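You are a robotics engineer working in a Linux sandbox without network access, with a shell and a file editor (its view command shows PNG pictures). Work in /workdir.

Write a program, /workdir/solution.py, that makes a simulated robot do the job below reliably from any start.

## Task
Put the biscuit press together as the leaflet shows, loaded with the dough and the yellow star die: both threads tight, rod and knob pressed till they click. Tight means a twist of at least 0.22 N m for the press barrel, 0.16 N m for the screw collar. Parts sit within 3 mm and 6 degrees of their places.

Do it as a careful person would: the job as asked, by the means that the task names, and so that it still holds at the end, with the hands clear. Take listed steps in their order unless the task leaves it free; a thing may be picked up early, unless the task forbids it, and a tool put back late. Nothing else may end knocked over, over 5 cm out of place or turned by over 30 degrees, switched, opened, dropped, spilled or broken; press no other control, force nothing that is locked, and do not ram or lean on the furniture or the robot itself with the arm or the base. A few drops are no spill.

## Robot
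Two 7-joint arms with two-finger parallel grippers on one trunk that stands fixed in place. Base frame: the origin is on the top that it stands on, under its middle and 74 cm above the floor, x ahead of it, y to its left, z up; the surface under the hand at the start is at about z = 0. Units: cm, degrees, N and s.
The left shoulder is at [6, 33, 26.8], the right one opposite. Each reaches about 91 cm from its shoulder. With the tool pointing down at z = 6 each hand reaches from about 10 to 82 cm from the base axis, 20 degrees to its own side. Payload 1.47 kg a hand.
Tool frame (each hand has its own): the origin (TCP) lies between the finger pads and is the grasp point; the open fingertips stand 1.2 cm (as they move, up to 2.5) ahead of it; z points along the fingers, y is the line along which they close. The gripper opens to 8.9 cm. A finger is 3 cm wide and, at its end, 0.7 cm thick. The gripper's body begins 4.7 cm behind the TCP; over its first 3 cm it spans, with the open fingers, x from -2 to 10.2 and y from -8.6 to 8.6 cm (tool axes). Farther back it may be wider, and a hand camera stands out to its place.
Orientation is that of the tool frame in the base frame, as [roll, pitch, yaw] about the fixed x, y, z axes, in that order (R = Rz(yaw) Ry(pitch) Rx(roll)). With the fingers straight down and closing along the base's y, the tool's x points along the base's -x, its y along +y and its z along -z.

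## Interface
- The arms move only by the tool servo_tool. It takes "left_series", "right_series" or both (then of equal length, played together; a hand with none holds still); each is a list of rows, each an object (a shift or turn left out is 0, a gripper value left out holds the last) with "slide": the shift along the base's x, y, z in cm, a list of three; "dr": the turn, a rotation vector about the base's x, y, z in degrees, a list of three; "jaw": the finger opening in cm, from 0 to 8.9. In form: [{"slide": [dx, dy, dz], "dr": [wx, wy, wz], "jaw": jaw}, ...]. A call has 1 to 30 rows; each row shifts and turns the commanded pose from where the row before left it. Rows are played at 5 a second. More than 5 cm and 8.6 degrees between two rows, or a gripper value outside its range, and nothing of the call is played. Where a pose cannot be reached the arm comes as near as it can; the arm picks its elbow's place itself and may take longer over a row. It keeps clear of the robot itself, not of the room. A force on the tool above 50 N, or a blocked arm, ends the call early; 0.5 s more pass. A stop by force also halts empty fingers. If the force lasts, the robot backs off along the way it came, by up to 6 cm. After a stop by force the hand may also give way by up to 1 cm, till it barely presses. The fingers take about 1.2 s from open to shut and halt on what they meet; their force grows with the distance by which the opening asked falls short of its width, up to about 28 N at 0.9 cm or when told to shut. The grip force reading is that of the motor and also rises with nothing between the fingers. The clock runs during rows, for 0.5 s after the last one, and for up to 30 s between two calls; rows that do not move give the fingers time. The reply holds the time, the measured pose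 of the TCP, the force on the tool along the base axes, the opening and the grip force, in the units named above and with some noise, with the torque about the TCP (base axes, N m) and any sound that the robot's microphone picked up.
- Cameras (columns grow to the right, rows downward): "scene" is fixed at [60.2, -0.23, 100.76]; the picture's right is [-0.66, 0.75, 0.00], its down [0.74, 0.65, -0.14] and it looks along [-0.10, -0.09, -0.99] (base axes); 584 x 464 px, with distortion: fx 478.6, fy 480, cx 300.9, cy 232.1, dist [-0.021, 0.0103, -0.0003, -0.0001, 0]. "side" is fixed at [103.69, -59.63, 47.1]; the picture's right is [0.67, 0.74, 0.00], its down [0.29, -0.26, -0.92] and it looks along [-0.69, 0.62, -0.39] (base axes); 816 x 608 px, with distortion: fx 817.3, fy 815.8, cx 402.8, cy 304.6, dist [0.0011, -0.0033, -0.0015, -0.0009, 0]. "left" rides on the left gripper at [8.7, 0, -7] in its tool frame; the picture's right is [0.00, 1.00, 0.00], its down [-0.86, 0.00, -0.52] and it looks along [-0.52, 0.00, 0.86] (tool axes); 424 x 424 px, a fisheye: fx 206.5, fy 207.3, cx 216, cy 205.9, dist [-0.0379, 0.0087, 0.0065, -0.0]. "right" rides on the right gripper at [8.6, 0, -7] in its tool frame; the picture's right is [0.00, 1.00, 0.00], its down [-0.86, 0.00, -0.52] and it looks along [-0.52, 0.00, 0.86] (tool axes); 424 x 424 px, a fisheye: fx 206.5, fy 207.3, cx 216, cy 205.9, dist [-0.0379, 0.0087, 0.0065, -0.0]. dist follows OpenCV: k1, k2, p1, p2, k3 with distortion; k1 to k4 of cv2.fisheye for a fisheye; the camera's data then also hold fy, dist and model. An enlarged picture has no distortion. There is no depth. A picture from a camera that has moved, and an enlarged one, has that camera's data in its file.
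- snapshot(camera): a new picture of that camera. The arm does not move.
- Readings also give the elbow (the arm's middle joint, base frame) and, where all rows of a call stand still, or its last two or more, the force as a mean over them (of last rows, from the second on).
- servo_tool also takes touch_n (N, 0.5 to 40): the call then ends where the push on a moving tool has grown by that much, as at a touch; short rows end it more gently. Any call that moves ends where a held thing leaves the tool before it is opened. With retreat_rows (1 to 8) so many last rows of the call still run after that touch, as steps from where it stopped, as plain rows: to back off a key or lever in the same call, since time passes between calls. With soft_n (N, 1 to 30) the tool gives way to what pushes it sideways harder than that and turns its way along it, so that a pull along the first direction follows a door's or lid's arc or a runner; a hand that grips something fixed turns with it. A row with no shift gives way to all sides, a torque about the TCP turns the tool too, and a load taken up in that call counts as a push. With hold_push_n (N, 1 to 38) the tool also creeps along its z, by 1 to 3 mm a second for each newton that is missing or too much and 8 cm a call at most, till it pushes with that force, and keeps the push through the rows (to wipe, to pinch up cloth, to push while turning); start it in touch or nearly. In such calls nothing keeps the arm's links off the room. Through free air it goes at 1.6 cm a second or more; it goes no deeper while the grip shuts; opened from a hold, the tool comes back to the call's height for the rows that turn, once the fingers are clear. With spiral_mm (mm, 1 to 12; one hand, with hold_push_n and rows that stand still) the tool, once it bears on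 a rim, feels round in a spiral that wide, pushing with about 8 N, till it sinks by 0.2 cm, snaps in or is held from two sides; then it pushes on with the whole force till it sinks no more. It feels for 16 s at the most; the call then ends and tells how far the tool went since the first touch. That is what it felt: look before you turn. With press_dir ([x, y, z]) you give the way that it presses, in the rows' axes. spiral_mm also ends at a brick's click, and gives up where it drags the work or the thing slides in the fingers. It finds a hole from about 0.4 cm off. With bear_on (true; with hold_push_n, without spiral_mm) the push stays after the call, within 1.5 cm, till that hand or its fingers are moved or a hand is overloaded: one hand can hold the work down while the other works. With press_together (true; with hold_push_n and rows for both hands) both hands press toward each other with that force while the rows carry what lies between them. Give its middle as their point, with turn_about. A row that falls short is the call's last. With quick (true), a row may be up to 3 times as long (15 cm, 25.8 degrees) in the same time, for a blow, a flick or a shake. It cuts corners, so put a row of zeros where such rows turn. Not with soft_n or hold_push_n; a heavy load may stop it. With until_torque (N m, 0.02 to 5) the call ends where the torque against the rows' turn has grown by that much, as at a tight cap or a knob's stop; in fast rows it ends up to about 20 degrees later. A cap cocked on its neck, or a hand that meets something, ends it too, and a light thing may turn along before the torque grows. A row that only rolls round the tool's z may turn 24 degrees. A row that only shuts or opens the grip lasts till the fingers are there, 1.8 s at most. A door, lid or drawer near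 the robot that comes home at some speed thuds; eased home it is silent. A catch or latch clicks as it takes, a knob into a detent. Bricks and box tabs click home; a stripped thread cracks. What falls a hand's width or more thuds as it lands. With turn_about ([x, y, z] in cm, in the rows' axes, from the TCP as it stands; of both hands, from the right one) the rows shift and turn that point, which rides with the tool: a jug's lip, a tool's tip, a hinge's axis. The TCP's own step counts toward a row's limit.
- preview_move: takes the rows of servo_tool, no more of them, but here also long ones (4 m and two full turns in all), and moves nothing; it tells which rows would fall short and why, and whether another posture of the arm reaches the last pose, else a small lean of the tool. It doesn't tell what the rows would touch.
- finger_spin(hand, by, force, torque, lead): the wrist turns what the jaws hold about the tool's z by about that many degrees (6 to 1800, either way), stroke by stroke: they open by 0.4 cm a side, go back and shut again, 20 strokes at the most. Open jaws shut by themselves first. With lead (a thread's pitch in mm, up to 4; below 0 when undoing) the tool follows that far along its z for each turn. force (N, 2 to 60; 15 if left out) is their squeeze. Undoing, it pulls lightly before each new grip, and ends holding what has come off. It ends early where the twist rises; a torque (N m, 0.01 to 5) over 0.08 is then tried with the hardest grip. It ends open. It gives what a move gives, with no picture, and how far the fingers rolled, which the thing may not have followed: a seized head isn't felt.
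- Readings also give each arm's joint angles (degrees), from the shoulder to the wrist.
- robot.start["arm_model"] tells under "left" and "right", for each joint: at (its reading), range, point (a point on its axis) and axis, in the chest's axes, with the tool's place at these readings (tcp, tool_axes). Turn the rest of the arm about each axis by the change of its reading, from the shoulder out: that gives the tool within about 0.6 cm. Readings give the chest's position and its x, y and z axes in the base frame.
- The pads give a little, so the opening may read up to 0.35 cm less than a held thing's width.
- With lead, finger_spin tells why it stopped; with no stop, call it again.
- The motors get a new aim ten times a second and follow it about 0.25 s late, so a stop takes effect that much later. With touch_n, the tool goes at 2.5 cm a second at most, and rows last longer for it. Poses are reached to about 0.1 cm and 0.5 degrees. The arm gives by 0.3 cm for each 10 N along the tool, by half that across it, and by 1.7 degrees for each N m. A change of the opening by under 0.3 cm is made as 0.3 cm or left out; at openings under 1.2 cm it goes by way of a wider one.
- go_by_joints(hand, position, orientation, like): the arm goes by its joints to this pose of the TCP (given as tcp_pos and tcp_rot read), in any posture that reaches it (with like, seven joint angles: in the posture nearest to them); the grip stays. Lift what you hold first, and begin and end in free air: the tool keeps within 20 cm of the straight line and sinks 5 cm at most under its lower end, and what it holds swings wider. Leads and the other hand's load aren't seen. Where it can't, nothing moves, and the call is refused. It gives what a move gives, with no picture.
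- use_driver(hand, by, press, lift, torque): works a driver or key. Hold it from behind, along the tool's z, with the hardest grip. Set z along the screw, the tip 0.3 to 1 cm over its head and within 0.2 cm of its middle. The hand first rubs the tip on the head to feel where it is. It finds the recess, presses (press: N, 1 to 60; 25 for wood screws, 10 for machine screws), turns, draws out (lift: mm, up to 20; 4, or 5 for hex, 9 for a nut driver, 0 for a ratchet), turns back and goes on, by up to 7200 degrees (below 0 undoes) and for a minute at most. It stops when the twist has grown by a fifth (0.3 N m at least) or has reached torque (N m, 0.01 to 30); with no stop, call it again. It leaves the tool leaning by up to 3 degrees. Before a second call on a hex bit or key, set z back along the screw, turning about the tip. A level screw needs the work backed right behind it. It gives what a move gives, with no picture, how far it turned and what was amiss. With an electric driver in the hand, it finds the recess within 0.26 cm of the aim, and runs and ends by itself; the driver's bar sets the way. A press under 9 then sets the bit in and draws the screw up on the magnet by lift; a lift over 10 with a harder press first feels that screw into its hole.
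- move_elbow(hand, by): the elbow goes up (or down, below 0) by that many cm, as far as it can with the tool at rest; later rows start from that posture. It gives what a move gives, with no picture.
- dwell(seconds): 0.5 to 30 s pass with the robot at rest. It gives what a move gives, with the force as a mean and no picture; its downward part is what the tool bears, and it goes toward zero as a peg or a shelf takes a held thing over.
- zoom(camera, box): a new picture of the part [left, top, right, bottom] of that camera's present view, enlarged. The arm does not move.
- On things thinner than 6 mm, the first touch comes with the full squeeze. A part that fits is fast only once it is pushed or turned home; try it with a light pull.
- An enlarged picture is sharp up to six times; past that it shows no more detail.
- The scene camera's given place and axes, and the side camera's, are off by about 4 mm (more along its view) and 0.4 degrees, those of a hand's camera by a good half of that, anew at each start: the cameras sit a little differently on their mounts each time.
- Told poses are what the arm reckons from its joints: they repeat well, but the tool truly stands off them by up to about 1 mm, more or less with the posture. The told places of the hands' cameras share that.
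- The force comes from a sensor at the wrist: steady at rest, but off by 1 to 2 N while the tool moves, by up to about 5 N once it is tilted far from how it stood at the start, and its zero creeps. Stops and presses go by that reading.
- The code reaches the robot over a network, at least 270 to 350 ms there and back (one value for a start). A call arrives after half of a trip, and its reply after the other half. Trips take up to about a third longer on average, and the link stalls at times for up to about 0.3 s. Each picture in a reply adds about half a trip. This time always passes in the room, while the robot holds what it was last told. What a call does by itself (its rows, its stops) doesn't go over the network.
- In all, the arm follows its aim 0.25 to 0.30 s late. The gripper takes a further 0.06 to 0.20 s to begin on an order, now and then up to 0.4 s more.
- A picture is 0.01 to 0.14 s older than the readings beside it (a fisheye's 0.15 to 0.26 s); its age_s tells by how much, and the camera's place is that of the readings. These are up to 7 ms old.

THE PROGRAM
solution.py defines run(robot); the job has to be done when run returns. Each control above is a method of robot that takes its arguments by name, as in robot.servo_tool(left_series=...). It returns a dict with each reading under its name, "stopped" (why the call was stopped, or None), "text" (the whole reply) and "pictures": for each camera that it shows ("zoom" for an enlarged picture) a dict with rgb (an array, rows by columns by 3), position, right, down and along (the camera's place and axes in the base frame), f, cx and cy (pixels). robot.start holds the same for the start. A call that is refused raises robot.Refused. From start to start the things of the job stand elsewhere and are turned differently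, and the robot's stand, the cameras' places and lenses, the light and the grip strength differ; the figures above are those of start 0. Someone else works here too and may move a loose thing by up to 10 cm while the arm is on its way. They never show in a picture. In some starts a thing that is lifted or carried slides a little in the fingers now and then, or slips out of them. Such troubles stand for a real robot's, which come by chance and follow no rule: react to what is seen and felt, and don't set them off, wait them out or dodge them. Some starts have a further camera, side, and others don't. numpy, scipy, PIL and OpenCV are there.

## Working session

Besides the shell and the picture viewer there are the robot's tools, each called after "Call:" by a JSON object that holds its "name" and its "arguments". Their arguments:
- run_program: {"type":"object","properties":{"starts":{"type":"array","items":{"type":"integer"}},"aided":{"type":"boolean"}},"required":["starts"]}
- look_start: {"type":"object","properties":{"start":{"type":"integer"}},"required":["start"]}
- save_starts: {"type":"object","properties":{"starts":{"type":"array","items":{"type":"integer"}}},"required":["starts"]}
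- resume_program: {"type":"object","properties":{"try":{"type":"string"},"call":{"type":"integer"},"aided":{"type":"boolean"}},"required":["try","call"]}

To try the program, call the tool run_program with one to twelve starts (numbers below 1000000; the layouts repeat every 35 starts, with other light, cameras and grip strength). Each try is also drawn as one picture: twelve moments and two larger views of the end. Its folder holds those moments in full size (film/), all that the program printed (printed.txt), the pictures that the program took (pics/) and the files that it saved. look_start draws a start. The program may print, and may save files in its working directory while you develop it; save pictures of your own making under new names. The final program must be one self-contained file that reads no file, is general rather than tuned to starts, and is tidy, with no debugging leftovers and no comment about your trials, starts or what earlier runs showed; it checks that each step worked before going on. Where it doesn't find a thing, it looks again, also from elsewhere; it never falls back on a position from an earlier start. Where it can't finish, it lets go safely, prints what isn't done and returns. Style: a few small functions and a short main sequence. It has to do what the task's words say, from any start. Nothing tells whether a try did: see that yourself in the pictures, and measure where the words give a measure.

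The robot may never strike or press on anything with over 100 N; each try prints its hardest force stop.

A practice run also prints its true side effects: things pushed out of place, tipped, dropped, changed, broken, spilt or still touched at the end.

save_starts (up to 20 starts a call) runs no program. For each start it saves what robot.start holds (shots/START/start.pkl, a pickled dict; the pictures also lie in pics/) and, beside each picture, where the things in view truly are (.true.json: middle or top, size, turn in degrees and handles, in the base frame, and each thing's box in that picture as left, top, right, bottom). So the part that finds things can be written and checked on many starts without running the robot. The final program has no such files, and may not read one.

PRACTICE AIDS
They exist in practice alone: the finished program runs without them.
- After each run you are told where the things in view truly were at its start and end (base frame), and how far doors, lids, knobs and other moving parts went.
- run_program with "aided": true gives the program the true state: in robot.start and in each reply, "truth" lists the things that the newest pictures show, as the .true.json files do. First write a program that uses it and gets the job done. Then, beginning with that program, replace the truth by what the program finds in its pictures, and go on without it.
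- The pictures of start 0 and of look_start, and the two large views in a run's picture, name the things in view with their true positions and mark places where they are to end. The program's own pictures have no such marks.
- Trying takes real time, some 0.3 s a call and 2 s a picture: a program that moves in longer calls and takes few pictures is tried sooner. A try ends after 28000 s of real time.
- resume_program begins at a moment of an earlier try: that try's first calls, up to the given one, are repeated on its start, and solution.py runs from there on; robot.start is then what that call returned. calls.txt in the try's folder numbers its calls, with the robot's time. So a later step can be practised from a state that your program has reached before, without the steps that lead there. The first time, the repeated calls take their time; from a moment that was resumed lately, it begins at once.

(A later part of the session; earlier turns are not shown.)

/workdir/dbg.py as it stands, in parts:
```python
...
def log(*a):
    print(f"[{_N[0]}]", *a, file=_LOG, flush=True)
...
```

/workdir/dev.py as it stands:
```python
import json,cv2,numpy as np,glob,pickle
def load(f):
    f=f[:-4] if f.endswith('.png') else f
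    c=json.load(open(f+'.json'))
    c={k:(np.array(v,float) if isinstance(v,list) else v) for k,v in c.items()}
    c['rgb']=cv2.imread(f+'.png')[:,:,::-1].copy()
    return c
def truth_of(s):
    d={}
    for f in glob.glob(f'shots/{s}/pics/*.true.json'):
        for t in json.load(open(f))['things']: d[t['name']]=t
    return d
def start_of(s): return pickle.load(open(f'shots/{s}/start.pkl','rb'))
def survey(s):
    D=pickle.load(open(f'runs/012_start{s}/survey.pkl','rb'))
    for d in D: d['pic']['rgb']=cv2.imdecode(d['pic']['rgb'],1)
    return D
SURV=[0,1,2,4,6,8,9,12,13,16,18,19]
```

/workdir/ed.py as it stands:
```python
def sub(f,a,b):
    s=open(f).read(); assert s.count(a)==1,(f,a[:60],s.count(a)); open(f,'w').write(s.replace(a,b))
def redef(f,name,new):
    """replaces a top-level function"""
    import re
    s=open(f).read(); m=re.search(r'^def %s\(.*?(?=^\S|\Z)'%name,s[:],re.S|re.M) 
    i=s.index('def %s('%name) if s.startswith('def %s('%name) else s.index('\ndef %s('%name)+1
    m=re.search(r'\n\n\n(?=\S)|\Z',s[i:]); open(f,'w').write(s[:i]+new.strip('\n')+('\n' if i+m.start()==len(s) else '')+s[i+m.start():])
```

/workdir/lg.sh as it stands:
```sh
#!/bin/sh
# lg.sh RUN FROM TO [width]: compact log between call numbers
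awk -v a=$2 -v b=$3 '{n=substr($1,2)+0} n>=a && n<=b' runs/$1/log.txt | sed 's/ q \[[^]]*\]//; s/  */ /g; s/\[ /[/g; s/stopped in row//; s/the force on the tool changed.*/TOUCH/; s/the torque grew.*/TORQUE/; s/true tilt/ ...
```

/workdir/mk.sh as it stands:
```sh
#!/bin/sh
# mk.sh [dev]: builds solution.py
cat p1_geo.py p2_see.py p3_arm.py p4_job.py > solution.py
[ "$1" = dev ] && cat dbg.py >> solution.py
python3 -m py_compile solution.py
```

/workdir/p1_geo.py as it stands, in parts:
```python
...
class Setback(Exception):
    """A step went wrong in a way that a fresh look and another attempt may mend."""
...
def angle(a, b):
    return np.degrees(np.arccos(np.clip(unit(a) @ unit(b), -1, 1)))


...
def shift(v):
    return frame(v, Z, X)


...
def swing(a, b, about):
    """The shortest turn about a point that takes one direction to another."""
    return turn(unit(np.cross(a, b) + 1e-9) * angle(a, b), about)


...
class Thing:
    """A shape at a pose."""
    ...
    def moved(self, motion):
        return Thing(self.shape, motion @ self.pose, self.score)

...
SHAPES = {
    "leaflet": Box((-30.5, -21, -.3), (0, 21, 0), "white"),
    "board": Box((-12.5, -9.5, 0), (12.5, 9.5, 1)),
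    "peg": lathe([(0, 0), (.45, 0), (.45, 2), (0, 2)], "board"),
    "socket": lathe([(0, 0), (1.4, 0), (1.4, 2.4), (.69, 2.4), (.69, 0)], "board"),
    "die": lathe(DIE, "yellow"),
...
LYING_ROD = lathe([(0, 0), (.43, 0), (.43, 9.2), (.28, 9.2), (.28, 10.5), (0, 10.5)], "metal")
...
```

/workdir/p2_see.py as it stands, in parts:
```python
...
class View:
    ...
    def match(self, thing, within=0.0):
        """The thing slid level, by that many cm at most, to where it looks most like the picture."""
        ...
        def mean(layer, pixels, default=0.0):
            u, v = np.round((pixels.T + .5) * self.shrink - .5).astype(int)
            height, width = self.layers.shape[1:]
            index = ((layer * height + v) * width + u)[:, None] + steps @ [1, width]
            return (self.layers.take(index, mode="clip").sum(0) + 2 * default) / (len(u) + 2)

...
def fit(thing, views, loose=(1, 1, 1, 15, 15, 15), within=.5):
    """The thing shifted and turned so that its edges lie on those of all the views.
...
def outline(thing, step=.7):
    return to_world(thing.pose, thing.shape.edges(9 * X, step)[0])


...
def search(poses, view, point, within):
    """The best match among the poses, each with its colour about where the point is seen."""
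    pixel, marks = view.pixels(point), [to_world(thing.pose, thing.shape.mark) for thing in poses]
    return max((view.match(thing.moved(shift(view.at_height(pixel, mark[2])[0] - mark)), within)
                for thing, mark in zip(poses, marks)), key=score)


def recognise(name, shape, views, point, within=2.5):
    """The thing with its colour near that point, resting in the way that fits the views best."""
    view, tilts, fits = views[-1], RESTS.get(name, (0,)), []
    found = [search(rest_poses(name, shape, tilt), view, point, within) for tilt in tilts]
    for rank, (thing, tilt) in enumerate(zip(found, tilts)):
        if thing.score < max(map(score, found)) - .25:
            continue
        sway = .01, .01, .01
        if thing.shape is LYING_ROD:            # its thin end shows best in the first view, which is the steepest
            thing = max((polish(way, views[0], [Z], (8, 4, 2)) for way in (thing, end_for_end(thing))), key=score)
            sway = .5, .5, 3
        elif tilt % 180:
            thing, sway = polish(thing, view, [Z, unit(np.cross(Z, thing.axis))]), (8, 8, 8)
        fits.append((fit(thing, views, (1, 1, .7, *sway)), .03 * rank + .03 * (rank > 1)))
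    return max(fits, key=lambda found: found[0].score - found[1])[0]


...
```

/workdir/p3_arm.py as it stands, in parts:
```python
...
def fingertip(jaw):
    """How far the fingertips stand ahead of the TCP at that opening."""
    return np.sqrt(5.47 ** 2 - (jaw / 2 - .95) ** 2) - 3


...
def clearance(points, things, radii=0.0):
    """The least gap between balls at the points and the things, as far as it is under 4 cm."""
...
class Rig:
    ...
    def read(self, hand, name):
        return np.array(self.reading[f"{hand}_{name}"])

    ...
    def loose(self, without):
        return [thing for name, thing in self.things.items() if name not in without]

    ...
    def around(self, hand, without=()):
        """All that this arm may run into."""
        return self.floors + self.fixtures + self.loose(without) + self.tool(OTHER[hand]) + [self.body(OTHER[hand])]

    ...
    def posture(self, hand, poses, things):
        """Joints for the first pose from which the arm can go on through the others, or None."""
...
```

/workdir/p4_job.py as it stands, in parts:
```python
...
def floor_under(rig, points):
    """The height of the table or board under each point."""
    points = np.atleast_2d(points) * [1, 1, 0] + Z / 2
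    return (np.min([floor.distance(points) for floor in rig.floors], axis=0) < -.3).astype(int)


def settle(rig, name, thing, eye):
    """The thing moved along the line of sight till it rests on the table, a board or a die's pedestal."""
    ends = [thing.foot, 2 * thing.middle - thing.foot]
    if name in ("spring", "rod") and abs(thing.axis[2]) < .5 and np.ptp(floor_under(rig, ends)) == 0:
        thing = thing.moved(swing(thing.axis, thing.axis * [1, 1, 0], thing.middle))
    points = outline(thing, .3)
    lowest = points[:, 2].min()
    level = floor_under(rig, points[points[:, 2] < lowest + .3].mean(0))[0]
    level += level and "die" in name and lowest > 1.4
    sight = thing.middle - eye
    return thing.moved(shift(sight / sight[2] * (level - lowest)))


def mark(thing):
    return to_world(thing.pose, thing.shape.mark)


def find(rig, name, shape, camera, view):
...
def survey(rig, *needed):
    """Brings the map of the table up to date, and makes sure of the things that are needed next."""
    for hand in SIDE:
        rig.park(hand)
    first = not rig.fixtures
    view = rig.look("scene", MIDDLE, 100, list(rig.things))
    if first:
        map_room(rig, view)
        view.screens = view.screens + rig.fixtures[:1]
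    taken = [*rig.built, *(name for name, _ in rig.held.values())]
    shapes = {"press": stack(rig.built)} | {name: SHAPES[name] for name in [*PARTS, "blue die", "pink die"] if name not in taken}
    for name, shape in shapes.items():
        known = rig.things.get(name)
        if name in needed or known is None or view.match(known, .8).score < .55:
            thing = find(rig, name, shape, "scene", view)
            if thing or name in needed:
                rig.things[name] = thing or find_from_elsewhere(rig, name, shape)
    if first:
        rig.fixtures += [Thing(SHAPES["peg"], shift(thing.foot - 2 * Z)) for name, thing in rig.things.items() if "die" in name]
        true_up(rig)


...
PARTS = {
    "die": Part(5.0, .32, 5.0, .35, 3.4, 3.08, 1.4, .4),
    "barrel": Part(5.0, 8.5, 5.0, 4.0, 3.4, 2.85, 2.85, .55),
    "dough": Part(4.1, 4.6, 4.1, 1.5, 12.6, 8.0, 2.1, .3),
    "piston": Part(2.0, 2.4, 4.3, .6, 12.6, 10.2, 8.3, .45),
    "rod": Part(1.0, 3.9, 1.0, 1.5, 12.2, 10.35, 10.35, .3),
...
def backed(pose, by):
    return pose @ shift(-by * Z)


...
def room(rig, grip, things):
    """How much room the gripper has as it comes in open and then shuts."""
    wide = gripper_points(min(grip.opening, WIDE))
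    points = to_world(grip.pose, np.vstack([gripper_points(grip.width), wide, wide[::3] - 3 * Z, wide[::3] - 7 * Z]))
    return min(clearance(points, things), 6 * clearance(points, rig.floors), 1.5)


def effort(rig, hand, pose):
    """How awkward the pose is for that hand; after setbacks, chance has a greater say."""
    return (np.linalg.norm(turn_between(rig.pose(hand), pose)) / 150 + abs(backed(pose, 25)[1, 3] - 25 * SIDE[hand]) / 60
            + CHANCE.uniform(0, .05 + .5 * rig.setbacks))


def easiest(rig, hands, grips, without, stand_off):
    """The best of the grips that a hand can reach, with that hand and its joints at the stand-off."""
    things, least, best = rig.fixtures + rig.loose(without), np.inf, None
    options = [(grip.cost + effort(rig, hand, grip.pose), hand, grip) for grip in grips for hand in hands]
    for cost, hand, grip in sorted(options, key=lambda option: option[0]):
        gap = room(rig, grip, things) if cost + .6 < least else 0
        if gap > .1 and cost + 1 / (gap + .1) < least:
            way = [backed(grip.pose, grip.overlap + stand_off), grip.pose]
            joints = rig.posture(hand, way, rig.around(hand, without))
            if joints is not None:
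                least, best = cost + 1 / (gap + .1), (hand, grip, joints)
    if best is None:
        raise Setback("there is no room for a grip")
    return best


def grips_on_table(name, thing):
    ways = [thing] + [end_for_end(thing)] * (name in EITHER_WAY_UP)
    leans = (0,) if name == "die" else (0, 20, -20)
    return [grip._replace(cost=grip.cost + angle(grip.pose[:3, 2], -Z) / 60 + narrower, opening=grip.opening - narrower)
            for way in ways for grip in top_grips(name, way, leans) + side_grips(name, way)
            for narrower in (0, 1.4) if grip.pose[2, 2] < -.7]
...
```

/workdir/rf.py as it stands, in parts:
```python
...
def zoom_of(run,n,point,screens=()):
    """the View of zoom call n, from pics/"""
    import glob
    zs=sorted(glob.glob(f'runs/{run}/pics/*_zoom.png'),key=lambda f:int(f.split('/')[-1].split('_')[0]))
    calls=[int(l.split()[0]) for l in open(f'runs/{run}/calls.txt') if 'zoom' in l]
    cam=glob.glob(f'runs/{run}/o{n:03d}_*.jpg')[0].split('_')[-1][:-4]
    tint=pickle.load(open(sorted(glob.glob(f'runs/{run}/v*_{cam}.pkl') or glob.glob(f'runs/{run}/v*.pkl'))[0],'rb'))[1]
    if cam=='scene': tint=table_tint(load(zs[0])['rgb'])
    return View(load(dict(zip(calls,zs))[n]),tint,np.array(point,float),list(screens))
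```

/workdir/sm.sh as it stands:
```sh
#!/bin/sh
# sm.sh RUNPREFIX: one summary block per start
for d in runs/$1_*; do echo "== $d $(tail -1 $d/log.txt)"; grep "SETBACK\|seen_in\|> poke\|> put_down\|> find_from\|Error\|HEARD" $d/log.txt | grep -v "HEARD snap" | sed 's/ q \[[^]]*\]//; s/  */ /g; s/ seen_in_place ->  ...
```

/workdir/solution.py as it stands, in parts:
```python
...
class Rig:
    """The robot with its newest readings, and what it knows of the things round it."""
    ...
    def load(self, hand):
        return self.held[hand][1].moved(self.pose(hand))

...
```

```bash
cd /workdir && cat sim.py | head -60; tail -25 plan.py; sed -n 1,12p runs/030_start13/calls.txt | cut -c1-150
```

```text
# offline planning simulator: exec(open('sim.py').read())
exec(open('vt.py').read()); exec(open('p4_job.py').read())
class Fake:
    class Refused(Exception): pass
    def __init__(s,n): s.start=start_of(n)
def set_joints(rig,h,q):
    T=rig.arms[h].forward(np.array(q,float))[0]; r=rig.reading=dict(rig.reading)
    r[h+'_joint angles']=list(q); r[h+'_tcp_pos']=list(T[:3,3]); r[h+'_tcp_rot']=list(Rotation.from_matrix(T[:3,:3]).as_euler('xyz',degrees=True))
def fake_call(rig,control,**k):
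    if control=='go_by_joints': set_joints(rig,k['hand'],k['like'])
    if control=='servo_tool':
        h='left' if 'left_series' in k else 'right'
        for row in k[h+'_series']:
            if 'jaw' in row: rig.reading={**rig.reading,h+'_opening':row['jaw']}
            elif row:
                T=rig.pose(h); q=rig.arms[h].inverse(shift(row['slide'])@turn(row['dr'],T[:3,3])@T,rig.read(h,'joint angles'))
                assert q is not None,'servo unreachable'
                set_joints(rig,h,q)
    return {**rig.reading,'stopped':None}
def world(n,wall=48):
    rig=Rig(Fake(n)); rig.call=lambda c,**k: fake_call(rig,c,**k); T={NAME[k]:v for k,v in truth_of(n).items()}
    rig.wall=wall
    L=T['leaflet']; a=L['yaw']-90
    base=shift([*L['centre'][:2],0])@turn(a*Z)@shift([9.5,0,0])
    rig.floors+=[Thing(Box((-12.8,-9.8,-1),(12.8,9.8,1)),shift([*T[b]['centre'][:2],0])@turn((T[b]['yaw']-90)*Z)) for b in('die board','rod board')]
    board=rig.floors[-1].pose
    rig.fixtures=[Thing(SHAPES['leaflet'],base@turn(60.5*Y)),Thing(Box((-20,-21,0),(-5,21,1)),base),Thing(Box((-50,wall,0),(90,99,150)),np.eye(4)),
        Thing(SHAPES['peg'],board@shift([-8,-4,1])),Thing(SHAPES['socket'],board@shift([-8,5,1]))]
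    for k,t in T.items():
        if k in SHAPES and k!='leaflet':
            rig.things['press' if k=='ring' else k]=placed(SHAPES[k],t['centre'],heading(t['yaw']-90,t.get('tilt',0)))
    for h in SIDE: set_joints(rig,h,next(rig.arms[h].postures(rig.station(h))))
    return rig
    rig.set_jaw=lambda h,j: rig.__setattr__('reading',{**rig.reading,h+'_opening':min(j,WIDE) if j else rig.shut})
    out=[]
    for name in PARTS:
        for k in ('press',name):
            if seed and (rng.random()<.12 if k=='press' else tumble or (name!='rod' and rng.random()<.7)):
                keep=rig.things[k]; displace(rig,k,rng,tumble)
                if k=='press' and np.linalg.norm(rig.things[k].foot[:2]-truth_of(n)['press foot ring']['centre'][:2])>12 or k=='press' and rig.things[k].foot[2]>.5: rig.things[k]=keep
        t=rig.things[name]; t0=time.time()
        for rig.setbacks in range(3):
            try:
                survey(rig)
                if name not in rig.built: put_in(rig,fetch(rig,name),name)
                survey(rig); seen_in_place(rig,'left',name); survey(rig); seen_in_place(rig,'right',name)
                if name in THREADS: survey(rig); tighten(rig,name)
                break
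            except (Setback,AssertionError) as e:
                fn=[f.name for f in traceback.extract_tb(e.__traceback__)]
                out.append(f"{name}@{np.round(t.middle[:2])}/{angle(t.axis,Z):.0f} P{np.round(rig.things['press'].foot[:2])} {'>'.join(fn[1:4])}: {str(e)[:25]}")
                if not rig.setbacks: plot(rig,name,f'{n}_{name}')
                try: recover(rig,True)
                except (Setback,AssertionError): pass
        else:
            out=out[:-3]+['FAIL '+out[-1]]; rig.held={}; rig.things.pop(name,None); build(rig,name,PARTS[name].seat)
            for h in SIDE: set_joints(rig,h,next(rig.arms[h].postures(rig.station(h))))
    print(n,*out,sep='\n   ' if len(out)>1 else ' ',flush=True)
1 2.5 s go_by_joints
2 5.0 s go_by_joints
3 7.5 s go_by_joints
4 9.8 s go_by_joints
5 10.2 s zoom
6 10.8 s zoom
7 13.4 s zoom
8 14.1 s zoom
9 15.1 s zoom
10 16.2 s zoom
11 17.2 s zoom
12 18.5 s zoom
```

```bash
cd /workdir && wc -l exp.py; tail -40 exp.py | cut -c1-200; cat > /tmp/c.py <<'E'
exec(open('rf.py').read())
import glob,re
# die tilt from a free fit on the hand views
for d in sorted(glob.glob('runs/0[23]*')):
    try: L=open(d+'/log.txt').read()
    except: continue
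    run=d.split('/')[1]
    if not glob.glob(d+'/pics/*_zoom.png') or not glob.glob(d+'/v*_right.pkl'): continue
    for m in re.finditer(r"rec die sc ([\d.]+) foot \[([^\]]*)\] tilt ([\d.]+) err \[([^\]]*)\] true tilt (\d+) \['(\d+)_\w+', '(\d+)_\w+'\]",L):
        foot=np.array(m[2].split(),float); err=np.array(m[4].split(),float)
        try: views=[zoom_of(run,int(n),foot) for n in (m[6],m[7])]
        except Exception as e: print(run,'skip',repr(e)[:40]); continue
        t=Thing(SHAPES['die'],shift(foot)); out=[]
        for vs in (views[:1],views):
            f=fit(t,vs,(1,1,.7,12,12,.01)); f=fit(f,vs,(1,1,.7,12,12,.01))
            out.append(f"tilt {angle(f.axis,Z):.1f} sc {f.score:.2f} dz {f.middle[2]-(foot[2]+.35-err[2]):.2f}")
        print(run,m[5],m[3],out)
E
python3 - < /tmp/c.py
```

```text
12 exp.py
import numpy as np
def run(robot):
    def show(tag, r, look=True):
        s = f"{tag} t{r['time']:.1f} z{r['left_tcp_pos'][2]:.2f} F{r['left_ft_force'][2]:.1f} {r.get('heard') or ''} {(r['stopped'] or '')[:30]}"
        if look:
            T = {t['name']: t for t in robot.zoom(camera='right', box=[150, 100, 300, 250]).get('truth', [])}
            s += ' ' + ' '.join(f"{n.split()[-1]} {T[n].get('foot_top_z')}" for n in ('star die', 'chilled dough log', 'piston', 'plunger rod') if n in T)
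        print(s); return r
    def go(*dz, **k):
        return robot.servo_tool(left_series=[{'slide': [0, 0, d]} for d in dz], **k)
    show('start', robot.dwell(seconds=.5))
    EXPERIMENT
027_start10 0 0.0 ['tilt 0.6 sc 0.89 dz -0.36', 'tilt 0.2 sc 0.90 dz -0.27']
027_start19 0 0.0 ['tilt 1.1 sc 0.90 dz -0.55', 'tilt 0.6 sc 0.91 dz -0.49']
027_start36 0 0.0 ['tilt 0.4 sc 0.90 dz 0.08', 'tilt 0.3 sc 0.90 dz 0.22']
027_start7 0 0.0 ['tilt 0.9 sc 0.89 dz -0.36', 'tilt 0.4 sc 0.90 dz -0.31']
030_start11 0 0.0 ['tilt 0.3 sc 0.89 dz -0.33', 'tilt 0.3 sc 0.91 dz -0.18']
030_start13 0 0.0 ['tilt 0.3 sc 0.90 dz 0.13', 'tilt 0.3 sc 0.91 dz 0.27']
030_start14 0 0.0 ['tilt 0.4 sc 0.90 dz -0.08', 'tilt 0.3 sc 0.90 dz -0.08']
030_start14 13 13.7 ['tilt 7.7 sc 0.88 dz -0.15', 'tilt 13.6 sc 0.89 dz -0.11']
030_start15 0 0.0 ['tilt 0.7 sc 0.89 dz -0.14', 'tilt 0.3 sc 0.90 dz -0.07']
030_start16 0 0.0 ['tilt 9.2 sc 0.90 dz -0.09', 'tilt 0.3 sc 0.90 dz 0.20']
```

```bash
cd /workdir && cat > /tmp/c.py <<'E'
from ed import *
sub('p2_see.py','''        sway = .01, .01, .01
        if thing.shape is LYING_ROD:''','''        sway = (12, 12, .01) if name == "die" and len(views) > 1 else (.01, .01, .01)
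        if thing.shape is LYING_ROD:''')
redef('p4_job.py','settle','''
def settle(rig, name, thing, eye):
    """The thing moved along the line of sight till it rests on the table, a board or a die's pedestal."""
    ends = [thing.foot, 2 * thing.middle - thing.foot]
    if name in ("spring", "rod") and abs(thing.axis[2]) < .5 and np.ptp(floor_under(rig, ends)) == 0:
        thing = thing.moved(swing(thing.axis, thing.axis * [1, 1, 0], thing.middle))
    if "die" in name and angle(thing.axis, Z) < 3:
        thing = thing.moved(swing(thing.axis, Z, thing.middle))
    points, sight = outline(thing, .3), thing.middle - eye
    lowest = points[:, 2].min()
    level = floor_under(rig, points[points[:, 2] < lowest + .3].mean(0))[0]
    if "die" in name:
        level += level and lowest > 1.4
        if lowest - level > .045 * np.linalg.norm(sight):
            return thing                        # it lies on top of something else
    return thing.moved(shift(sight / sight[2] * (level - lowest)))
''')
sub('p4_job.py','''    return min(clearance(points, things), 6 * clearance(points, rig.floors), 1.5)
''','''    over = clearance(points, rig.floors)
    return min(clearance(points, things), max(6 * over, over), 1.5)
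''')
redef('p4_job.py','easiest','''
def easiest(rig, hands, grips, without, stand_off):
    """The best of the grips that a hand can reach, with that hand and its joints at the stand-off.

    A cramped grip is the last resort: for a look from afar, and more and more after setbacks.
    """
    things, least, best = rig.fixtures + rig.loose(without), np.inf, None
    need = .1 - .1 * rig.setbacks - (stand_off > 3)
    options = [(grip.cost + effort(rig, hand, grip.pose), hand, grip) for grip in grips for hand in hands]
    for cost, hand, grip in sorted(options, key=lambda option: option[0]):
        gap = room(rig, grip, things) if cost + .6 < least else need
        cost += 1 / (gap + .1) if gap > .1 else 25 * (1 - gap)
        if gap > need and cost < least:
            way = [backed(grip.pose, grip.overlap + stand_off), grip.pose]
            joints = rig.posture(hand, way, rig.around(hand, without))
            if joints is not None:
                least, best = cost, (hand, grip, joints)
    if best is None:
        raise Setback("there is no room for a grip")
    return best
''')
sub('p4_job.py','''shift(thing.foot - 2 * Z))''','''shift(thing.foot * [1, 1, 0]))''')
E
python3 - < /tmp/c.py; sh mk.sh dev
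```

```text
(no output)
```

Call:
{"name": "run_program", "arguments": {"starts": [13], "aided": true}}

```text
start 13: the program ran to its end; ended at 1137 s after 564 calls; force stops 0; side effects: none; picture: runs/031_start13/film.png
truly, at the start (base frame, cm): press foot ring middle [48.1, 1.1, 1.7], turned 76.0 degrees; star die middle [49.5, -21.5, 2.4], turned 96.0 degrees; chilled dough log middle [39.2, -21.9, 4.1], turned 146.0 degrees; piston middle [56.6, 17.6, 2.8], turned 36.0 degrees; long spring middle [32.8, 28.9, 2.8], turned 128.0 degrees; press barrel middle [41.7, -31.4, 3.5], turned 62.0 degrees; plunger rod middle [38.5, 25.8, 6.3], turned 93.0 degrees; screw collar middle [47.1, 14.5, 2.3], turned -132.0 degrees; palm knob middle [60.0, 27.0, 1.6], turned 51.0 degrees; flower die middle [52.9, -15.2, 2.4], turned 96.0 degrees; heart die middle [54.0, -27.1, 2.4], turned 96.0 degrees; die board middle [45.0, -22.0, 1.0], turned 96.0 degrees; plunger board middle [46.7, 21.2, 1.7], turned 93.0 degrees; biscuit press leaflet middle [20.1, -1.0, 13.3], turned 89.0 degrees
truly, at the end (base frame, cm): press foot ring middle [48.5, 1.1, 1.7], turned 72.0 degrees; star die middle [48.5, 1.1, 1.8], turned 43.0 degrees; chilled dough log middle [48.6, 1.1, 5.2], turned 178.0 degrees; piston middle [48.5, 1.1, 10.1], turned -4.0 degrees; long spring middle [48.4, 1.1, 16.5], turned 93.0 degrees; press barrel middle [48.5, 1.1, 7.4], turned -29.0 degrees; plunger rod middle [48.5, 1.1, 15.6], turned 61.0 degrees; screw collar middle [48.5, 1.1, 12.5], turned 14.0 degrees; palm knob middle [48.5, 1.1, 21.2], turned 17.0 degrees; die board middle [45.0, -22.0, 1.0], turned 96.0 degrees; heart die middle [54.0, -27.1, 2.4], turned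 96.0 degrees; plunger board middle [46.7, 21.4, 1.7], turned 92.0 degrees; flower die middle [52.9, -15.2, 2.4], turned 96.0 degrees
The press is together.
```

```bash
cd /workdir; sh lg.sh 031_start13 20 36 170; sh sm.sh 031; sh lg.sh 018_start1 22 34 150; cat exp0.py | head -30
```

```text
[20] t29 R joints [49.83 -21.53 17.89] F [-0.4 0.3 0.3] Mz 0.0 op 7.61 0.1 
[21] rec die sc 0.87 foot [49.75 -21.67 2.16] tilt 0.0 err [0.25 -0.17 0.11] tt 0 ['021_right']
[22] t31 R joints [49.73 -21.7 8.96] F [0. 0.3 0.7] Mz 0.0 op 7.61 0.0 
[23] rec die sc 0.91 foot [49.76 -21.63 2.29] tilt 0.3 err [0.25 -0.13 0.24] tt 0 ['021_right', '023_right']
[24] t33 R joints [49.77 -21.87 7.94] F [-0.2 0. 0.2] Mz 0.01 op 7.61 0.1 
[25] t36 R 9 rows [49.75 -21.74 4.6 ] F [-0.4 0.4 -0.2] Mz 0.0 op 7.61 0.1 
[26] t38 R jaw 0.0 [49.78 -21.69 4.59] F [-0.6 0.3 0. ] Mz 0.0 op 4.92 27.8 
[28] t43 R 10 rows [49.73 -21.72 13.6 ] F [-0.3 0. -0.2] Mz 0.0 op 4.92 27.0 
[28] > put_in ['right', 'die']
[28] > line_up ['right', 'die']
[29] t44 L jaw 8.9 [34.98 30.96 32.02] F [0. 0.1 0.6] Mz -0.01 op 8.88 0.0 
[30] t47 L joints [48.31 17.66 19.02] F [0.2 0.8 0. ] Mz -0.01 op 8.88 0.1 
[31] t48 R joints [49.76 -21.7 16.16] F [-0.4 0.1 0.1] Mz 0.0 op 4.92 26.7 
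[32] t50 R joints [48.34 1.21 16.07] F [-0.2 0. 0.1] Mz 0.0 op 4.87 26.5 
[33] t52 R joints [48.38 1.23 8.07] F [-0.7 0.3 -0.1] Mz 0.01 op 4.87 26.3 
[35] fit press sc 0.90 foot [47.93 0.78 0.02] tilt 0.2 err [-0.17 -0.32 0.02] tt 0 ['034_right', '035_left']
[35] fit die sc 0.88 foot [48.29 0.89 5.45] tilt 0.4 err [-0.21 -0.41 0.1 ] tt 0 ['034_right', '035_left']
[35] fit die sc 0.88 foot [48.29 0.89 5.45] tilt 0.3 err [-0.21 -0.41 0.1 ] tt 0 ['034_right', '035_left']
[36] t54 R 1 rows [47.95 1.04 7.95] F [-0.4 -0.1 -0.2] Mz 0.0 op 4.87 26.1 
== runs/031_start13 [564] cpu 45.668189904
[49] .65 z1.43,0.3;[94] .78 z3.06,0.3;[201] .79 z2.29,0.2;[236] .75 z2.14,0.6;[270] .84 z8.33,1.4;[304] .60 z10.28,1.1;[340] .92 z11.96,0.6;[483] .94 z11.25,0.4;[522] .91 z13.71,1.8;[563] .86 z19.81,0.4;
[22] t33 R joints [53.41 -21.43 8.93] F [0. 0.1 -0.4] Mz 0.0 op 7.62 0.0 
[23] rec die sc 0.91 foot [53.42 -21.52 2.26] tilt 0.0 err [-0.08 0.08 0.21] tt 0 ['021_right', '023_right']
[24] t35 R joints [53.35 -21.31 7.92] F [0. 0.1 0. ] Mz 0.0 op 7.62 0.0 
[25] t38 R 9 rows [53.48 -21.41 4.57] F [-0.1 -0.2 0. ] Mz 0.01 op 7.62 0.1 
[26] t40 R jaw 0.0 [53.5 -21.4 4.59] F [0.1 -0.3 0.3] Mz 0.0 op 4.93 27.1 
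[27] t43 R 10 rows [53.49 -21.44 13.6 ] F [0.1 0. -0.4] Mz 0.0 op 4.93 27.1 
[27] > put_in ['right', 'die']
[27] > line_up ['right', 'die']
[28] t44 L jaw 8.9 [35.01 31.01 31.94] F [0. -0.1 -0.1] Mz 0.01 op 8.9 0.1 
[29] t47 L joints [47.96 16.55 19. ] F [-0.3 -0.6 -1.6] Mz 0.05 op 8.9 0.1 
[30] t48 R joints [53.5 -21.45 16.09] F [0.4 0. -0.3] Mz 0.0 op 4.93 27.4 
[31] t51 R joints [51.92 -10.58 16.23] F [0.2 -0.1 -0.1] Mz 0.0 op 1.44 1.7 HEARD thud STOP stopped  the held thing left the tool; the commanded pose 
[31] SETBACK in line_up stopped  the held thing left the tool; the commanded pose is now the measured one
[31] > recover []
[32] REFUSED dwell the die slipped from the fingers {}
[32] SETBACK in recover the die slipped from the fingers
[32] > recover []
[34] t56 L jaw 8.9 [47.94 16.57 19.01] F [-0.3 -0.3 -1.4] Mz 0.06 op 8.9 0.0 
np.set_printoptions(precision=2,suppress=True,linewidth=170)
SG={"left":1,"right":-1}
def tip(w): return np.sqrt(5.47**2-(w/2-.95)**2)-3.0
class X(Bot):
    def __init__(s,robot):
        super().__init__(robot); s.arm={h:Arm(ST,h) for h in SG}
    def go(s,h,p,R):
        q=s.arm[h].posture(np.array(p,float),R)
        r=s.call("go_by_joints",hand=h,position=[float(a) for a in p],orientation=list(Rot.from_matrix(R).as_euler("xyz",degrees=True)),like=list(q))
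        pass
    def T(s,*names):
        t=truth(s.call("snapshot",camera="scene")); t.update(truth(s.call("snapshot",camera="side")))
        for n in names: print("   ",n,[t[n][k] for k in("centre","yaw","tilt")] if n in t else None)
        return t
    def grip(s,h,j): r=s.call("servo_tool",**{h+"_series":[{"jaw":j}]}); brief(r,h); return r
    def rel(s,h,d,**k):
        r=s.move(h,s.pose(h)[0]+d,**k); brief(r,h); return r
    def look(s,P,t=4): s.zoom("side",P,t)
def hvec(az): return np.array([np.cos(np.radians(az)),np.sin(np.radians(az)),0])
def side_pose(c,az,pitch,z,out=1.3):
    d=hvec(az); return np.array([c[0],c[1],z])+out*d,frame(-d*np.cos(np.radians(pitch))-[0,0,np.sin(np.radians(pitch))],[0,0,1])
def gol(b,h,p,R,q0):
    q=b.arm[h].ik(np.array(p,float),R,q0,.5)
    r=b.call("go_by_joints",hand=h,position=[float(a) for a in p],orientation=list(Rot.from_matrix(R).as_euler("xyz",degrees=True)),like=list(q))
    pass
def show(b,r,*n):
    t=truth(b.call("snapshot",camera="side")); print(r["time"],r["left_tcp_pos"],r["left_ft_force"],r["left_moment"][2],r["right_moment"][2],bool(r["stopped"]),[(t[k]["centre"],t[k]["yaw"],t[k]["tilt"]) for k in n if k in t],[l for l in r["text"].split("\n") if "sound" in l or "click" in l or "crack" in l])
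def over(b,h,part,target,dz,z):
    c=b.T()[target]["centre"]; b.move(h,[c[0],c[1],z])
    for i in range(2):
30:exp 023 (resume 022_start36 call 352; sh mkexp.sh 'stmts' writes an experiment solution.py): dough = soft contacts, elastic 1cm at 7N; ONE quick row of -1.8 clicked at once and everything locks at nominal, no dent
```

```bash
cd /workdir && cat > /tmp/c.py <<'E'
exec(open('vt.py').read()); exec(open('p3_arm.py').read()); exec(open('p4_job.py').read())
import glob,re
from collections import defaultdict
D=defaultdict(list)
for d in sorted(glob.glob('runs/0*')):
    if d<'runs/016': continue
    try: L=open(d+'/log.txt').read().split('\n')
    except: continue
    z={}; cur=None
    for l in L:
        m=re.match(r"\[\d+\] t\d+ ([LR]) [^\[]*\[([^\]]*)\]",l)
        if m: z[m[1]]=np.array(m[2].split(),float)
        m=re.search(r"> line_up \['(\w+)', '(\w+)'",l)
        if m: cur=(m[1][0].upper(),m[2])
        m=re.search(r"fit (\w+) sc [\d.]+ foot \[([^\]]*)\] tilt ([\d.]+) err \[([^\]]*)\] true tilt (\d+)",l)
        if m and cur and m[1]==cur[1]:
            f=np.array(m[2].split(),float)-np.array(m[4].split(),float); P=PARTS[cur[1]]
            D[cur[1]].append(f"{z[cur[0]][2]-f[2]-P.tip-fingertip(P.width):.2f}"+(f"/{m[5]}" if 3<int(m[5])<177 else '')); cur=None
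for k,v in D.items(): print(k,' '.join(v))
E
python3 - < /tmp/c.py
```

```text
die 0.05 0.03 0.03 -0.07 0.03 -0.12 -0.04 -0.13 0.09 -0.15 0.00 0.02 -0.03 0.02 0.04 -0.02 -0.08 -0.09 -0.04 28.72/161 -0.03 -0.05 0.08 0.15
barrel 0.77 0.09 0.59 0.06 0.27 0.38 0.04 -0.22 0.24 0.31 0.26 0.30 0.76 0.61 0.56 -0.13 0.56/4 0.27 0.61 0.10 -0.03 0.21 0.88 0.51
dough 0.18 -0.05 0.05 0.09 -0.19 0.06 0.07 0.01 -0.22 0.11 0.09 -0.10/175 0.13 0.04 0.63 -0.08 -5.06/125 -0.68/174 0.11 0.04 0.11 -0.03 0.06 -0.07
piston 0.00 -0.11 0.06 -0.05 -0.15 -0.17 -0.12 -0.04 0.01 -0.05 -0.06 -0.22 0.00 0.02 -0.02 0.00 0.00 -0.24 0.02 0.00 -0.01 -0.19 -0.12
rod 0.09 -0.07 -0.22 -0.07 0.19 -0.19 0.22 -0.08 -0.13 -0.17 -0.06 -0.06 -0.12 9.78/46 -0.15 -0.02 0.02 -0.20 -0.08 -0.07 -0.08 -0.05 0.03 -0.09 -0.17
collar 0.06 -0.18 -0.03 -0.07 -0.05 0.10 0.02 0.02 0.11 0.34 -0.01 0.74 0.07 0.09 0.07 0.08 0.11 0.06 -0.00 0.07 0.03
spring 0.00 0.17/6 0.00 -0.05 -0.04 -0.13 0.03 -0.11 0.88/174 -0.07 0.03 -0.11 0.12 0.18 -0.18 -0.12 0.25 -0.98 -0.07 0.06
knob -0.06 -0.04 0.02 0.04 0.20 0.07 0.14 -0.25 0.08 -0.04 -0.04 0.03 0.00 -0.04 0.04 -0.04 0.06 0.06 -0.03 0.09
```

```bash
cd /workdir && ls shots | tr '\n' ' '; cat > mkres.sh <<'E'
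#!/bin/sh
# mkres.sh START 'stmts run with rig before the job' : dev build that can be resumed mid-way
sh mk.sh dev
python3 - "$1" "$2" <<'P'
import sys,pickle
st=pickle.load(open(f'shots/{sys.argv[1]}/start.pkl','rb'))
open('solution.py','a').write(f'''
from numpy import array
_AM={st["arm_model"]!r}
_rinit=Rig.__init__
def _ri(rig,robot):
    class P:
        Refused=robot.Refused
        def __getattr__(s,k): return getattr(robot,k)
    p=P(); pics={{c:robot.snapshot(camera=c)["pictures"][c] for c in ("scene","left","right")}}
    p.start={{**robot.dwell(seconds=.5),"pictures":pics,"arm_model":_AM}}
    _rinit(rig,p)
    {sys.argv[2] or "pass"}
Rig.__init__=_ri
''')
P
E
sh mkres.sh 13 'globals()["ONLY"]=1; persist(rig,"die"); raise SystemExit' && python3 -m py_compile solution.py && sed -i 's/raise SystemExit/raise Setback("end of test")/' solution.py
```

```text
0 1 10 11 12 13 14 15 16 17 18 19 2 3 4 5 6 7 8 9 
```

Call:
{"name": "resume_program", "arguments": {"try": "030_start13", "call": 57, "aided": true}}

```text
start 13: the program ran to its end; ended at 200 s after 70 calls; force stops 0; side effects: none; picture: runs/032_start13/film.png
truly, at the start (base frame, cm): press foot ring middle [48.1, 1.1, 1.7], turned 76.0 degrees; star die middle [49.5, -21.5, 2.4], turned 96.0 degrees; chilled dough log middle [39.2, -21.9, 4.1], turned 146.0 degrees; piston middle [56.6, 17.6, 2.8], turned 36.0 degrees; long spring middle [32.8, 28.9, 2.8], turned 128.0 degrees; press barrel middle [41.7, -31.4, 3.5], turned 62.0 degrees; plunger rod middle [38.5, 25.8, 6.3], turned 93.0 degrees; screw collar middle [47.1, 14.5, 2.3], turned -132.0 degrees; palm knob middle [60.0, 27.0, 1.6], turned 51.0 degrees; flower die middle [52.9, -15.2, 2.4], turned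 96.0 degrees; heart die middle [54.0, -27.1, 2.4], turned 96.0 degrees; die board middle [45.0, -22.0, 1.0], turned 96.0 degrees; plunger board middle [46.7, 21.2, 1.7], turned 93.0 degrees; biscuit press leaflet middle [20.1, -1.0, 13.3], turned 89.0 degrees
truly, at the end (base frame, cm): 
Setback: the fingers missed the die.
Traceback (most recent call last):
  File "solution.py", line 1615, in run
    try: _run(robot)
         ~~~~^^^^^^^
  File "solution.py", line 1512, in run
    rig, left = Rig(robot), list(PARTS)
                ~~~^^^^^^^
  File "solution.py", line 1630, in _ri
    globals()["ONLY"]=1; persist(rig,"die"); raise Setback("end of test")
                                             ^^^^^^^^^^^^^^^^^^^^^^^^^^^^
<run_path>.Setback: end of test
```

```bash
cd /workdir && grep -v "jaw 8.9" runs/032_start13/log.txt | sed 's/ q \[[^]]*\]//; s/  */ /g' | sed -n 12,75p | cut -c1-190
```

```text
[12] rec knob sc 0.63 foot [46.29 15.87 0.23] tilt 0.0 err [-13.71 -11.13 0.23] true tilt 0 ['012_scene']
[13] rec blue die sc 0.81 foot [ 52.96 -15.78 1.83] tilt 0.0 ['013_scene']
[14] rec pink die sc 0.84 foot [ 54.15 -26.53 1.85] tilt 0.0 ['014_scene']
[15] fit press sc 0.91 foot [48.23 1.14 0. ] tilt 0.0 err [ 0.23 -0.06 0. ] true tilt 0 ['015_left']
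[16] fit press sc 0.93 foot [48.17 1.24 0. ] tilt 0.0 err [0.17 0.04 0. ] true tilt 0 ['016_right']
[16] > pick_up ['die']
[16] easiest -> ('right', 'z', array([ 0., 0., -1.]), 'x', array([0.26, 0.97, 0. ]), array([ 24., 17., 0., 107., 0., 56., -51.])) 4.3s
[17] t118 R jaw 7.6 [ 35.01 -38.04 32.01] F [-0.2 0.3 -0.3] Mz 0.0 op 7.56 0.2 
[18] t120 R joints [ 55.14 -10.62 15.94] F [-0.1 0.3 0. ] Mz 0.0 op 7.56 0.0 
[19] rec die sc 0.91 foot [ 54.92 -10.89 1.27] tilt 17.1 err [ 0.31 -0.09 0.5 ] true tilt 161 ['019_right']
[19] easiest -> ('right', 'z', array([ 0.02, -0.29, -0.96]), 'x', array([-0.09, 0.95, -0.29]), array([ 32., 30., 0., 101., -18., 58., -53.])) 0.2s
[20] t123 R joints [54.75 -9.11 7.31] F [-0.5 0.4 -0.3] Mz 0.02 op 7.56 0.0 
[21] rec die sc 0.88 foot [ 54.87 -10.55 1.45] tilt 13.6 err [0.26 0.23 0.69] true tilt 161 ['019_right', '021_right']
[21] easiest -> ('right', 'z', array([ 0.03, -0.23, -0.97]), 'x', array([-0.16, 0.96, -0.23]), array([ 30., 29., 0., 104., -16., 53., -59.])) 0.2s
[22] t125 R joints [54.67 -9.09 7.2 ] F [-0.4 0. 0.2] Mz 0.02 op 7.56 0.1 
[23] t128 R 9 rows [ 54.86 -10.03 4.01] F [-0.2 0.3 0.5] Mz 0.01 op 7.56 0.1 
[24] t130 R jaw 0.0 [ 54.82 -10.03 4. ] F [-0.4 0.3 0.3] Mz 0.01 op 0.0 20.6 
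[25] SETBACK in pick_up the fingers missed the die
[25] > recover []
[28] t138 R jaw 2.0 [ 54.82 -10.02 4.01] F [-0.4 0.2 0.7] Mz 0.03 op 1.99 0.1 
[29] t143 R 11 rows [54.56 -7.68 13.74] F [-0.3 -0.1 -0.1] Mz 0.0 op 1.99 0.1 
[29] > do_step ['die']
[29] > survey ['press', 'die']
[30] t144 L joints [35.02 38.05 32.05] F [-0.5 0. 0.6] Mz -0.01 op 8.88 0.1 
[31] t145 R joints [54.53 -7.79 16.3 ] F [-0.2 0.2 0.4] Mz 0.0 op 1.99 0.1 
[32] t148 R joints [ 35.07 -37.99 31.97] F [0. 0.5 0.1] Mz 0.0 op 1.99 0.1 
[34] rec press sc 0.95 foot [48.2 1.19 -0.02] tilt 0.0 err [ 0.2 -0.01 -0.02] true tilt 0 ['034_scene']
[35] rec die sc 0.91 foot [54.91 -9.94 1.77] tilt 0.0 err [0.01 0.06 1.12] true tilt 165 ['035_scene']
[35] > pick_up ['die']
[35] easiest -> ('right', 'z', array([-0., 0., -1.]), 'x', array([ 0.26, 0.97, -0. ]), array([ 25., 18., 0., 106., 0., 57., -50.])) 0.4s
[36] t153 R jaw 7.6 [ 35.07 -38. 31.96] F [-0.2 0.6 0.3] Mz 0.0 op 7.56 0.0 
[37] t156 R joints [ 55.38 -10.16 15.93] F [-0.2 0.3 0. ] Mz 0.0 op 7.56 0.2 
[38] rec die sc 0.89 foot [55.25 -9.94 1.5 ] tilt 0.0 err [0.35 0.06 0.85] true tilt 165 ['038_right']
[38] easiest -> ('right', 'z', array([-0., 0., -1.]), 'x', array([ 0.5 , 0.87, -0. ]), array([ 25., 24., 0., 110., 0., 46., -35.])) 0.2s
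[39] t159 R joints [ 55.28 -10.03 8.51] F [-0.4 0.3 0.4] Mz 0.0 op 7.56 0.0 
[40] rec die sc 0.90 foot [ 55.21 -10.16 1.14] tilt 14.7 err [ 0.31 -0.07 0.48] true tilt 165 ['038_right', '040_right']
[40] easiest -> ('right', 'z', array([ 0.02, -0.25, -0.97]), 'x', array([ 0.16, 0.96, -0.25]), array([ 31., 31., 0., 102., -16., 55., -40.])) 0.2s
[41] t161 R joints [54.96 -9.02 6.4 ] F [0. 0.8 0.1] Mz 0.0 op 7.56 0.0 
[42] t165 R 9 rows [55.05 -9.64 3.04] F [-0.7 0.3 0.2] Mz 0.03 op 7.56 0.0 
[43] t167 R jaw 0.0 [55.06 -9.64 3.05] F [0. 0.5 0.5] Mz 0.0 op 4.92 27.1 
[45] t172 R 10 rows [55.04 -9.63 12.06] F [-0.4 0.2 -0.4] Mz 0.01 op 4.92 27.6 
[45] > put_in ['right', 'die']
[45] > line_up ['right', 'die']
[47] t176 L joints [48.34 17.7 19. ] F [-0.1 0.7 0.3] Mz -0.01 op 8.88 0.0 
[48] t177 R joints [55.03 -9.66 16.54] F [-0.5 0.2 0.3] Mz 0.02 op 4.92 27.3 
[49] t179 R joints [48.27 1.33 16.59] F [-0.5 -0.1 -0.3] Mz 0.0 op 4.92 27.0 
[50] t181 R joints [48.33 1.29 8.01] F [-0.8 0.2 0.3] Mz 0.01 op 4.92 27.2 
[52] fit press sc 0.90 foot [47.92 0.88 0.02] tilt 0.1 err [-0.09 -0.32 0.02] true tilt 0 ['051_right', '052_left']
[52] fit die sc 0.86 foot [48.32 1.01 5.58] tilt 0.9 err [-0.18 -0.39 0.03] true tilt 179 ['051_right', '052_left']
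[52] fit die sc 0.86 foot [48.32 1. 5.58] tilt 0.9 err [-0.18 -0.39 0.03] true tilt 179 ['051_right', '052_left']
[53] t183 R 1 rows [47.93 1.17 7.84] F [-0.5 0.2 0.3] Mz 0.01 op 4.92 27.6 
[55] fit press sc 0.90 foot [47.9 0.86 -0.01] tilt 0.1 err [-0.11 -0.34 -0.01] true tilt 0 ['054_right', '055_left']
[55] fit die sc 0.86 foot [47.92 0.87 5.43] tilt 0.9 err [-0.18 -0.42 0.08] true tilt 179 ['054_right', '055_left']
[55] fit die sc 0.86 foot [47.92 0.87 5.43] tilt 0.9 err [-0.18 -0.42 0.08] true tilt 179 ['054_right', '055_left']
[55] > lower ['right', 'die']
[56] t186 R 3 rows [47.86 1.18 6.41] F [-0.2 0.3 0.5] Mz 0.01 op 4.92 27.4 
[57] t189 R 11 rows [47.93 1.16 5.75] F [-0.4 0.3 0.8] Mz 0.01 op 4.92 27.1 STOP stopped in row 10 (right hand): the force on the tool changed by as much as was asked; the commanded pose now
[58] fit press sc 0.94 foot [47.9 1.13 0.13] tilt 0.3 err [-0.11 -0.07 0.13] true tilt 0 ['058_left']
[58] > press_down ['right', 'die']
[59] t190 R 1 rows [47.87 1.12 5.86] F [-0.4 0.3 0.2] Mz 0.01 op 4.92 27.1 
[60] t192 R jaw 7.3 [47.88 1.12 5.85] F [-0.4 0.2 0.3] Mz 0.01 op 7.27 0.0 
[61] t193 R 2 rows [47.84 1.13 8.85] F [-0.3 0.5 0.1] Mz 0.0 op 7.27 0.0 
[61] > check ['die']
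[62] t195 R joints [47.87 1.03 15.3 ] F [-0.1 0.2 0.4] Mz 0.0 op 7.27 0.1 
```

```bash
cd /workdir && cat > /tmp/c.py <<'E'
from ed import *
sub('p4_job.py','''    if "die" in name:
        level += level and lowest > 1.4
        if lowest - level > .045 * np.linalg.norm(sight):
            return thing                        # it lies on top of something else
''','''    if "die" in name and angle(thing.axis, Z) < 3 and lowest > 1.4:
        tops = [outline(other)[:, 2].max() for other in rig.loose([name])
                if np.linalg.norm((other.middle - thing.middle)[:2]) < other.shape.radius]
        level = max([2 * level, *(top for top in tops if abs(top - lowest) < 1.2)])
''')
sub('p4_job.py','''till it rests on the table, a board or a die's pedestal."""''','''till it rests on the table or a board; a die may lie higher."""''')
E
python3 - < /tmp/c.py; sh mk.sh; awk 'length>120 {print FILENAME": "FNR": "length}' p1_geo.py p2_see.py p3_arm.py p4_job.py; python3 - <<'E'
import ast,re
s=open('/workdir/solution.py').read(); t=ast.parse(s)
names=[n.name for n in ast.walk(t) if isinstance(n,(ast.FunctionDef,ast.ClassDef))]+[x.id for n in t.body if isinstance(n,ast.Assign) for y in n.targets for x in ast.walk(y) if isinstance(x,ast.Name)]
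print([n for n in names if len(re.findall(r'\b'+n+r'\b',s))<2])
print(sorted(((n.end_lineno-n.lineno+1,n.name) for n in ast.walk(t) if isinstance(n,ast.FunctionDef)),reverse=True)[:12])
E
python3 -m pyflakes solution.py 2>&1 | head
```

```text
p4_job.py: 93: 121
p4_job.py: 97: 123
p4_job.py: 110: 129
p4_job.py: 118: 132
p4_job.py: 186: 121
p4_job.py: 545: 125
p4_job.py: 579: 122
p4_job.py: 637: 129
[]
[(31, 'match'), (28, 'steady'), (25, 'fit'), (23, 'tighten'), (22, 'put_in'), (22, 'hand_over'), (21, 'line_up'), (20, 'survey'), (20, 'put_down'), (19, 'misfit'), (19, 'easiest'), (18, 'pick_up')]
python3.13: No module named pyflakes
```

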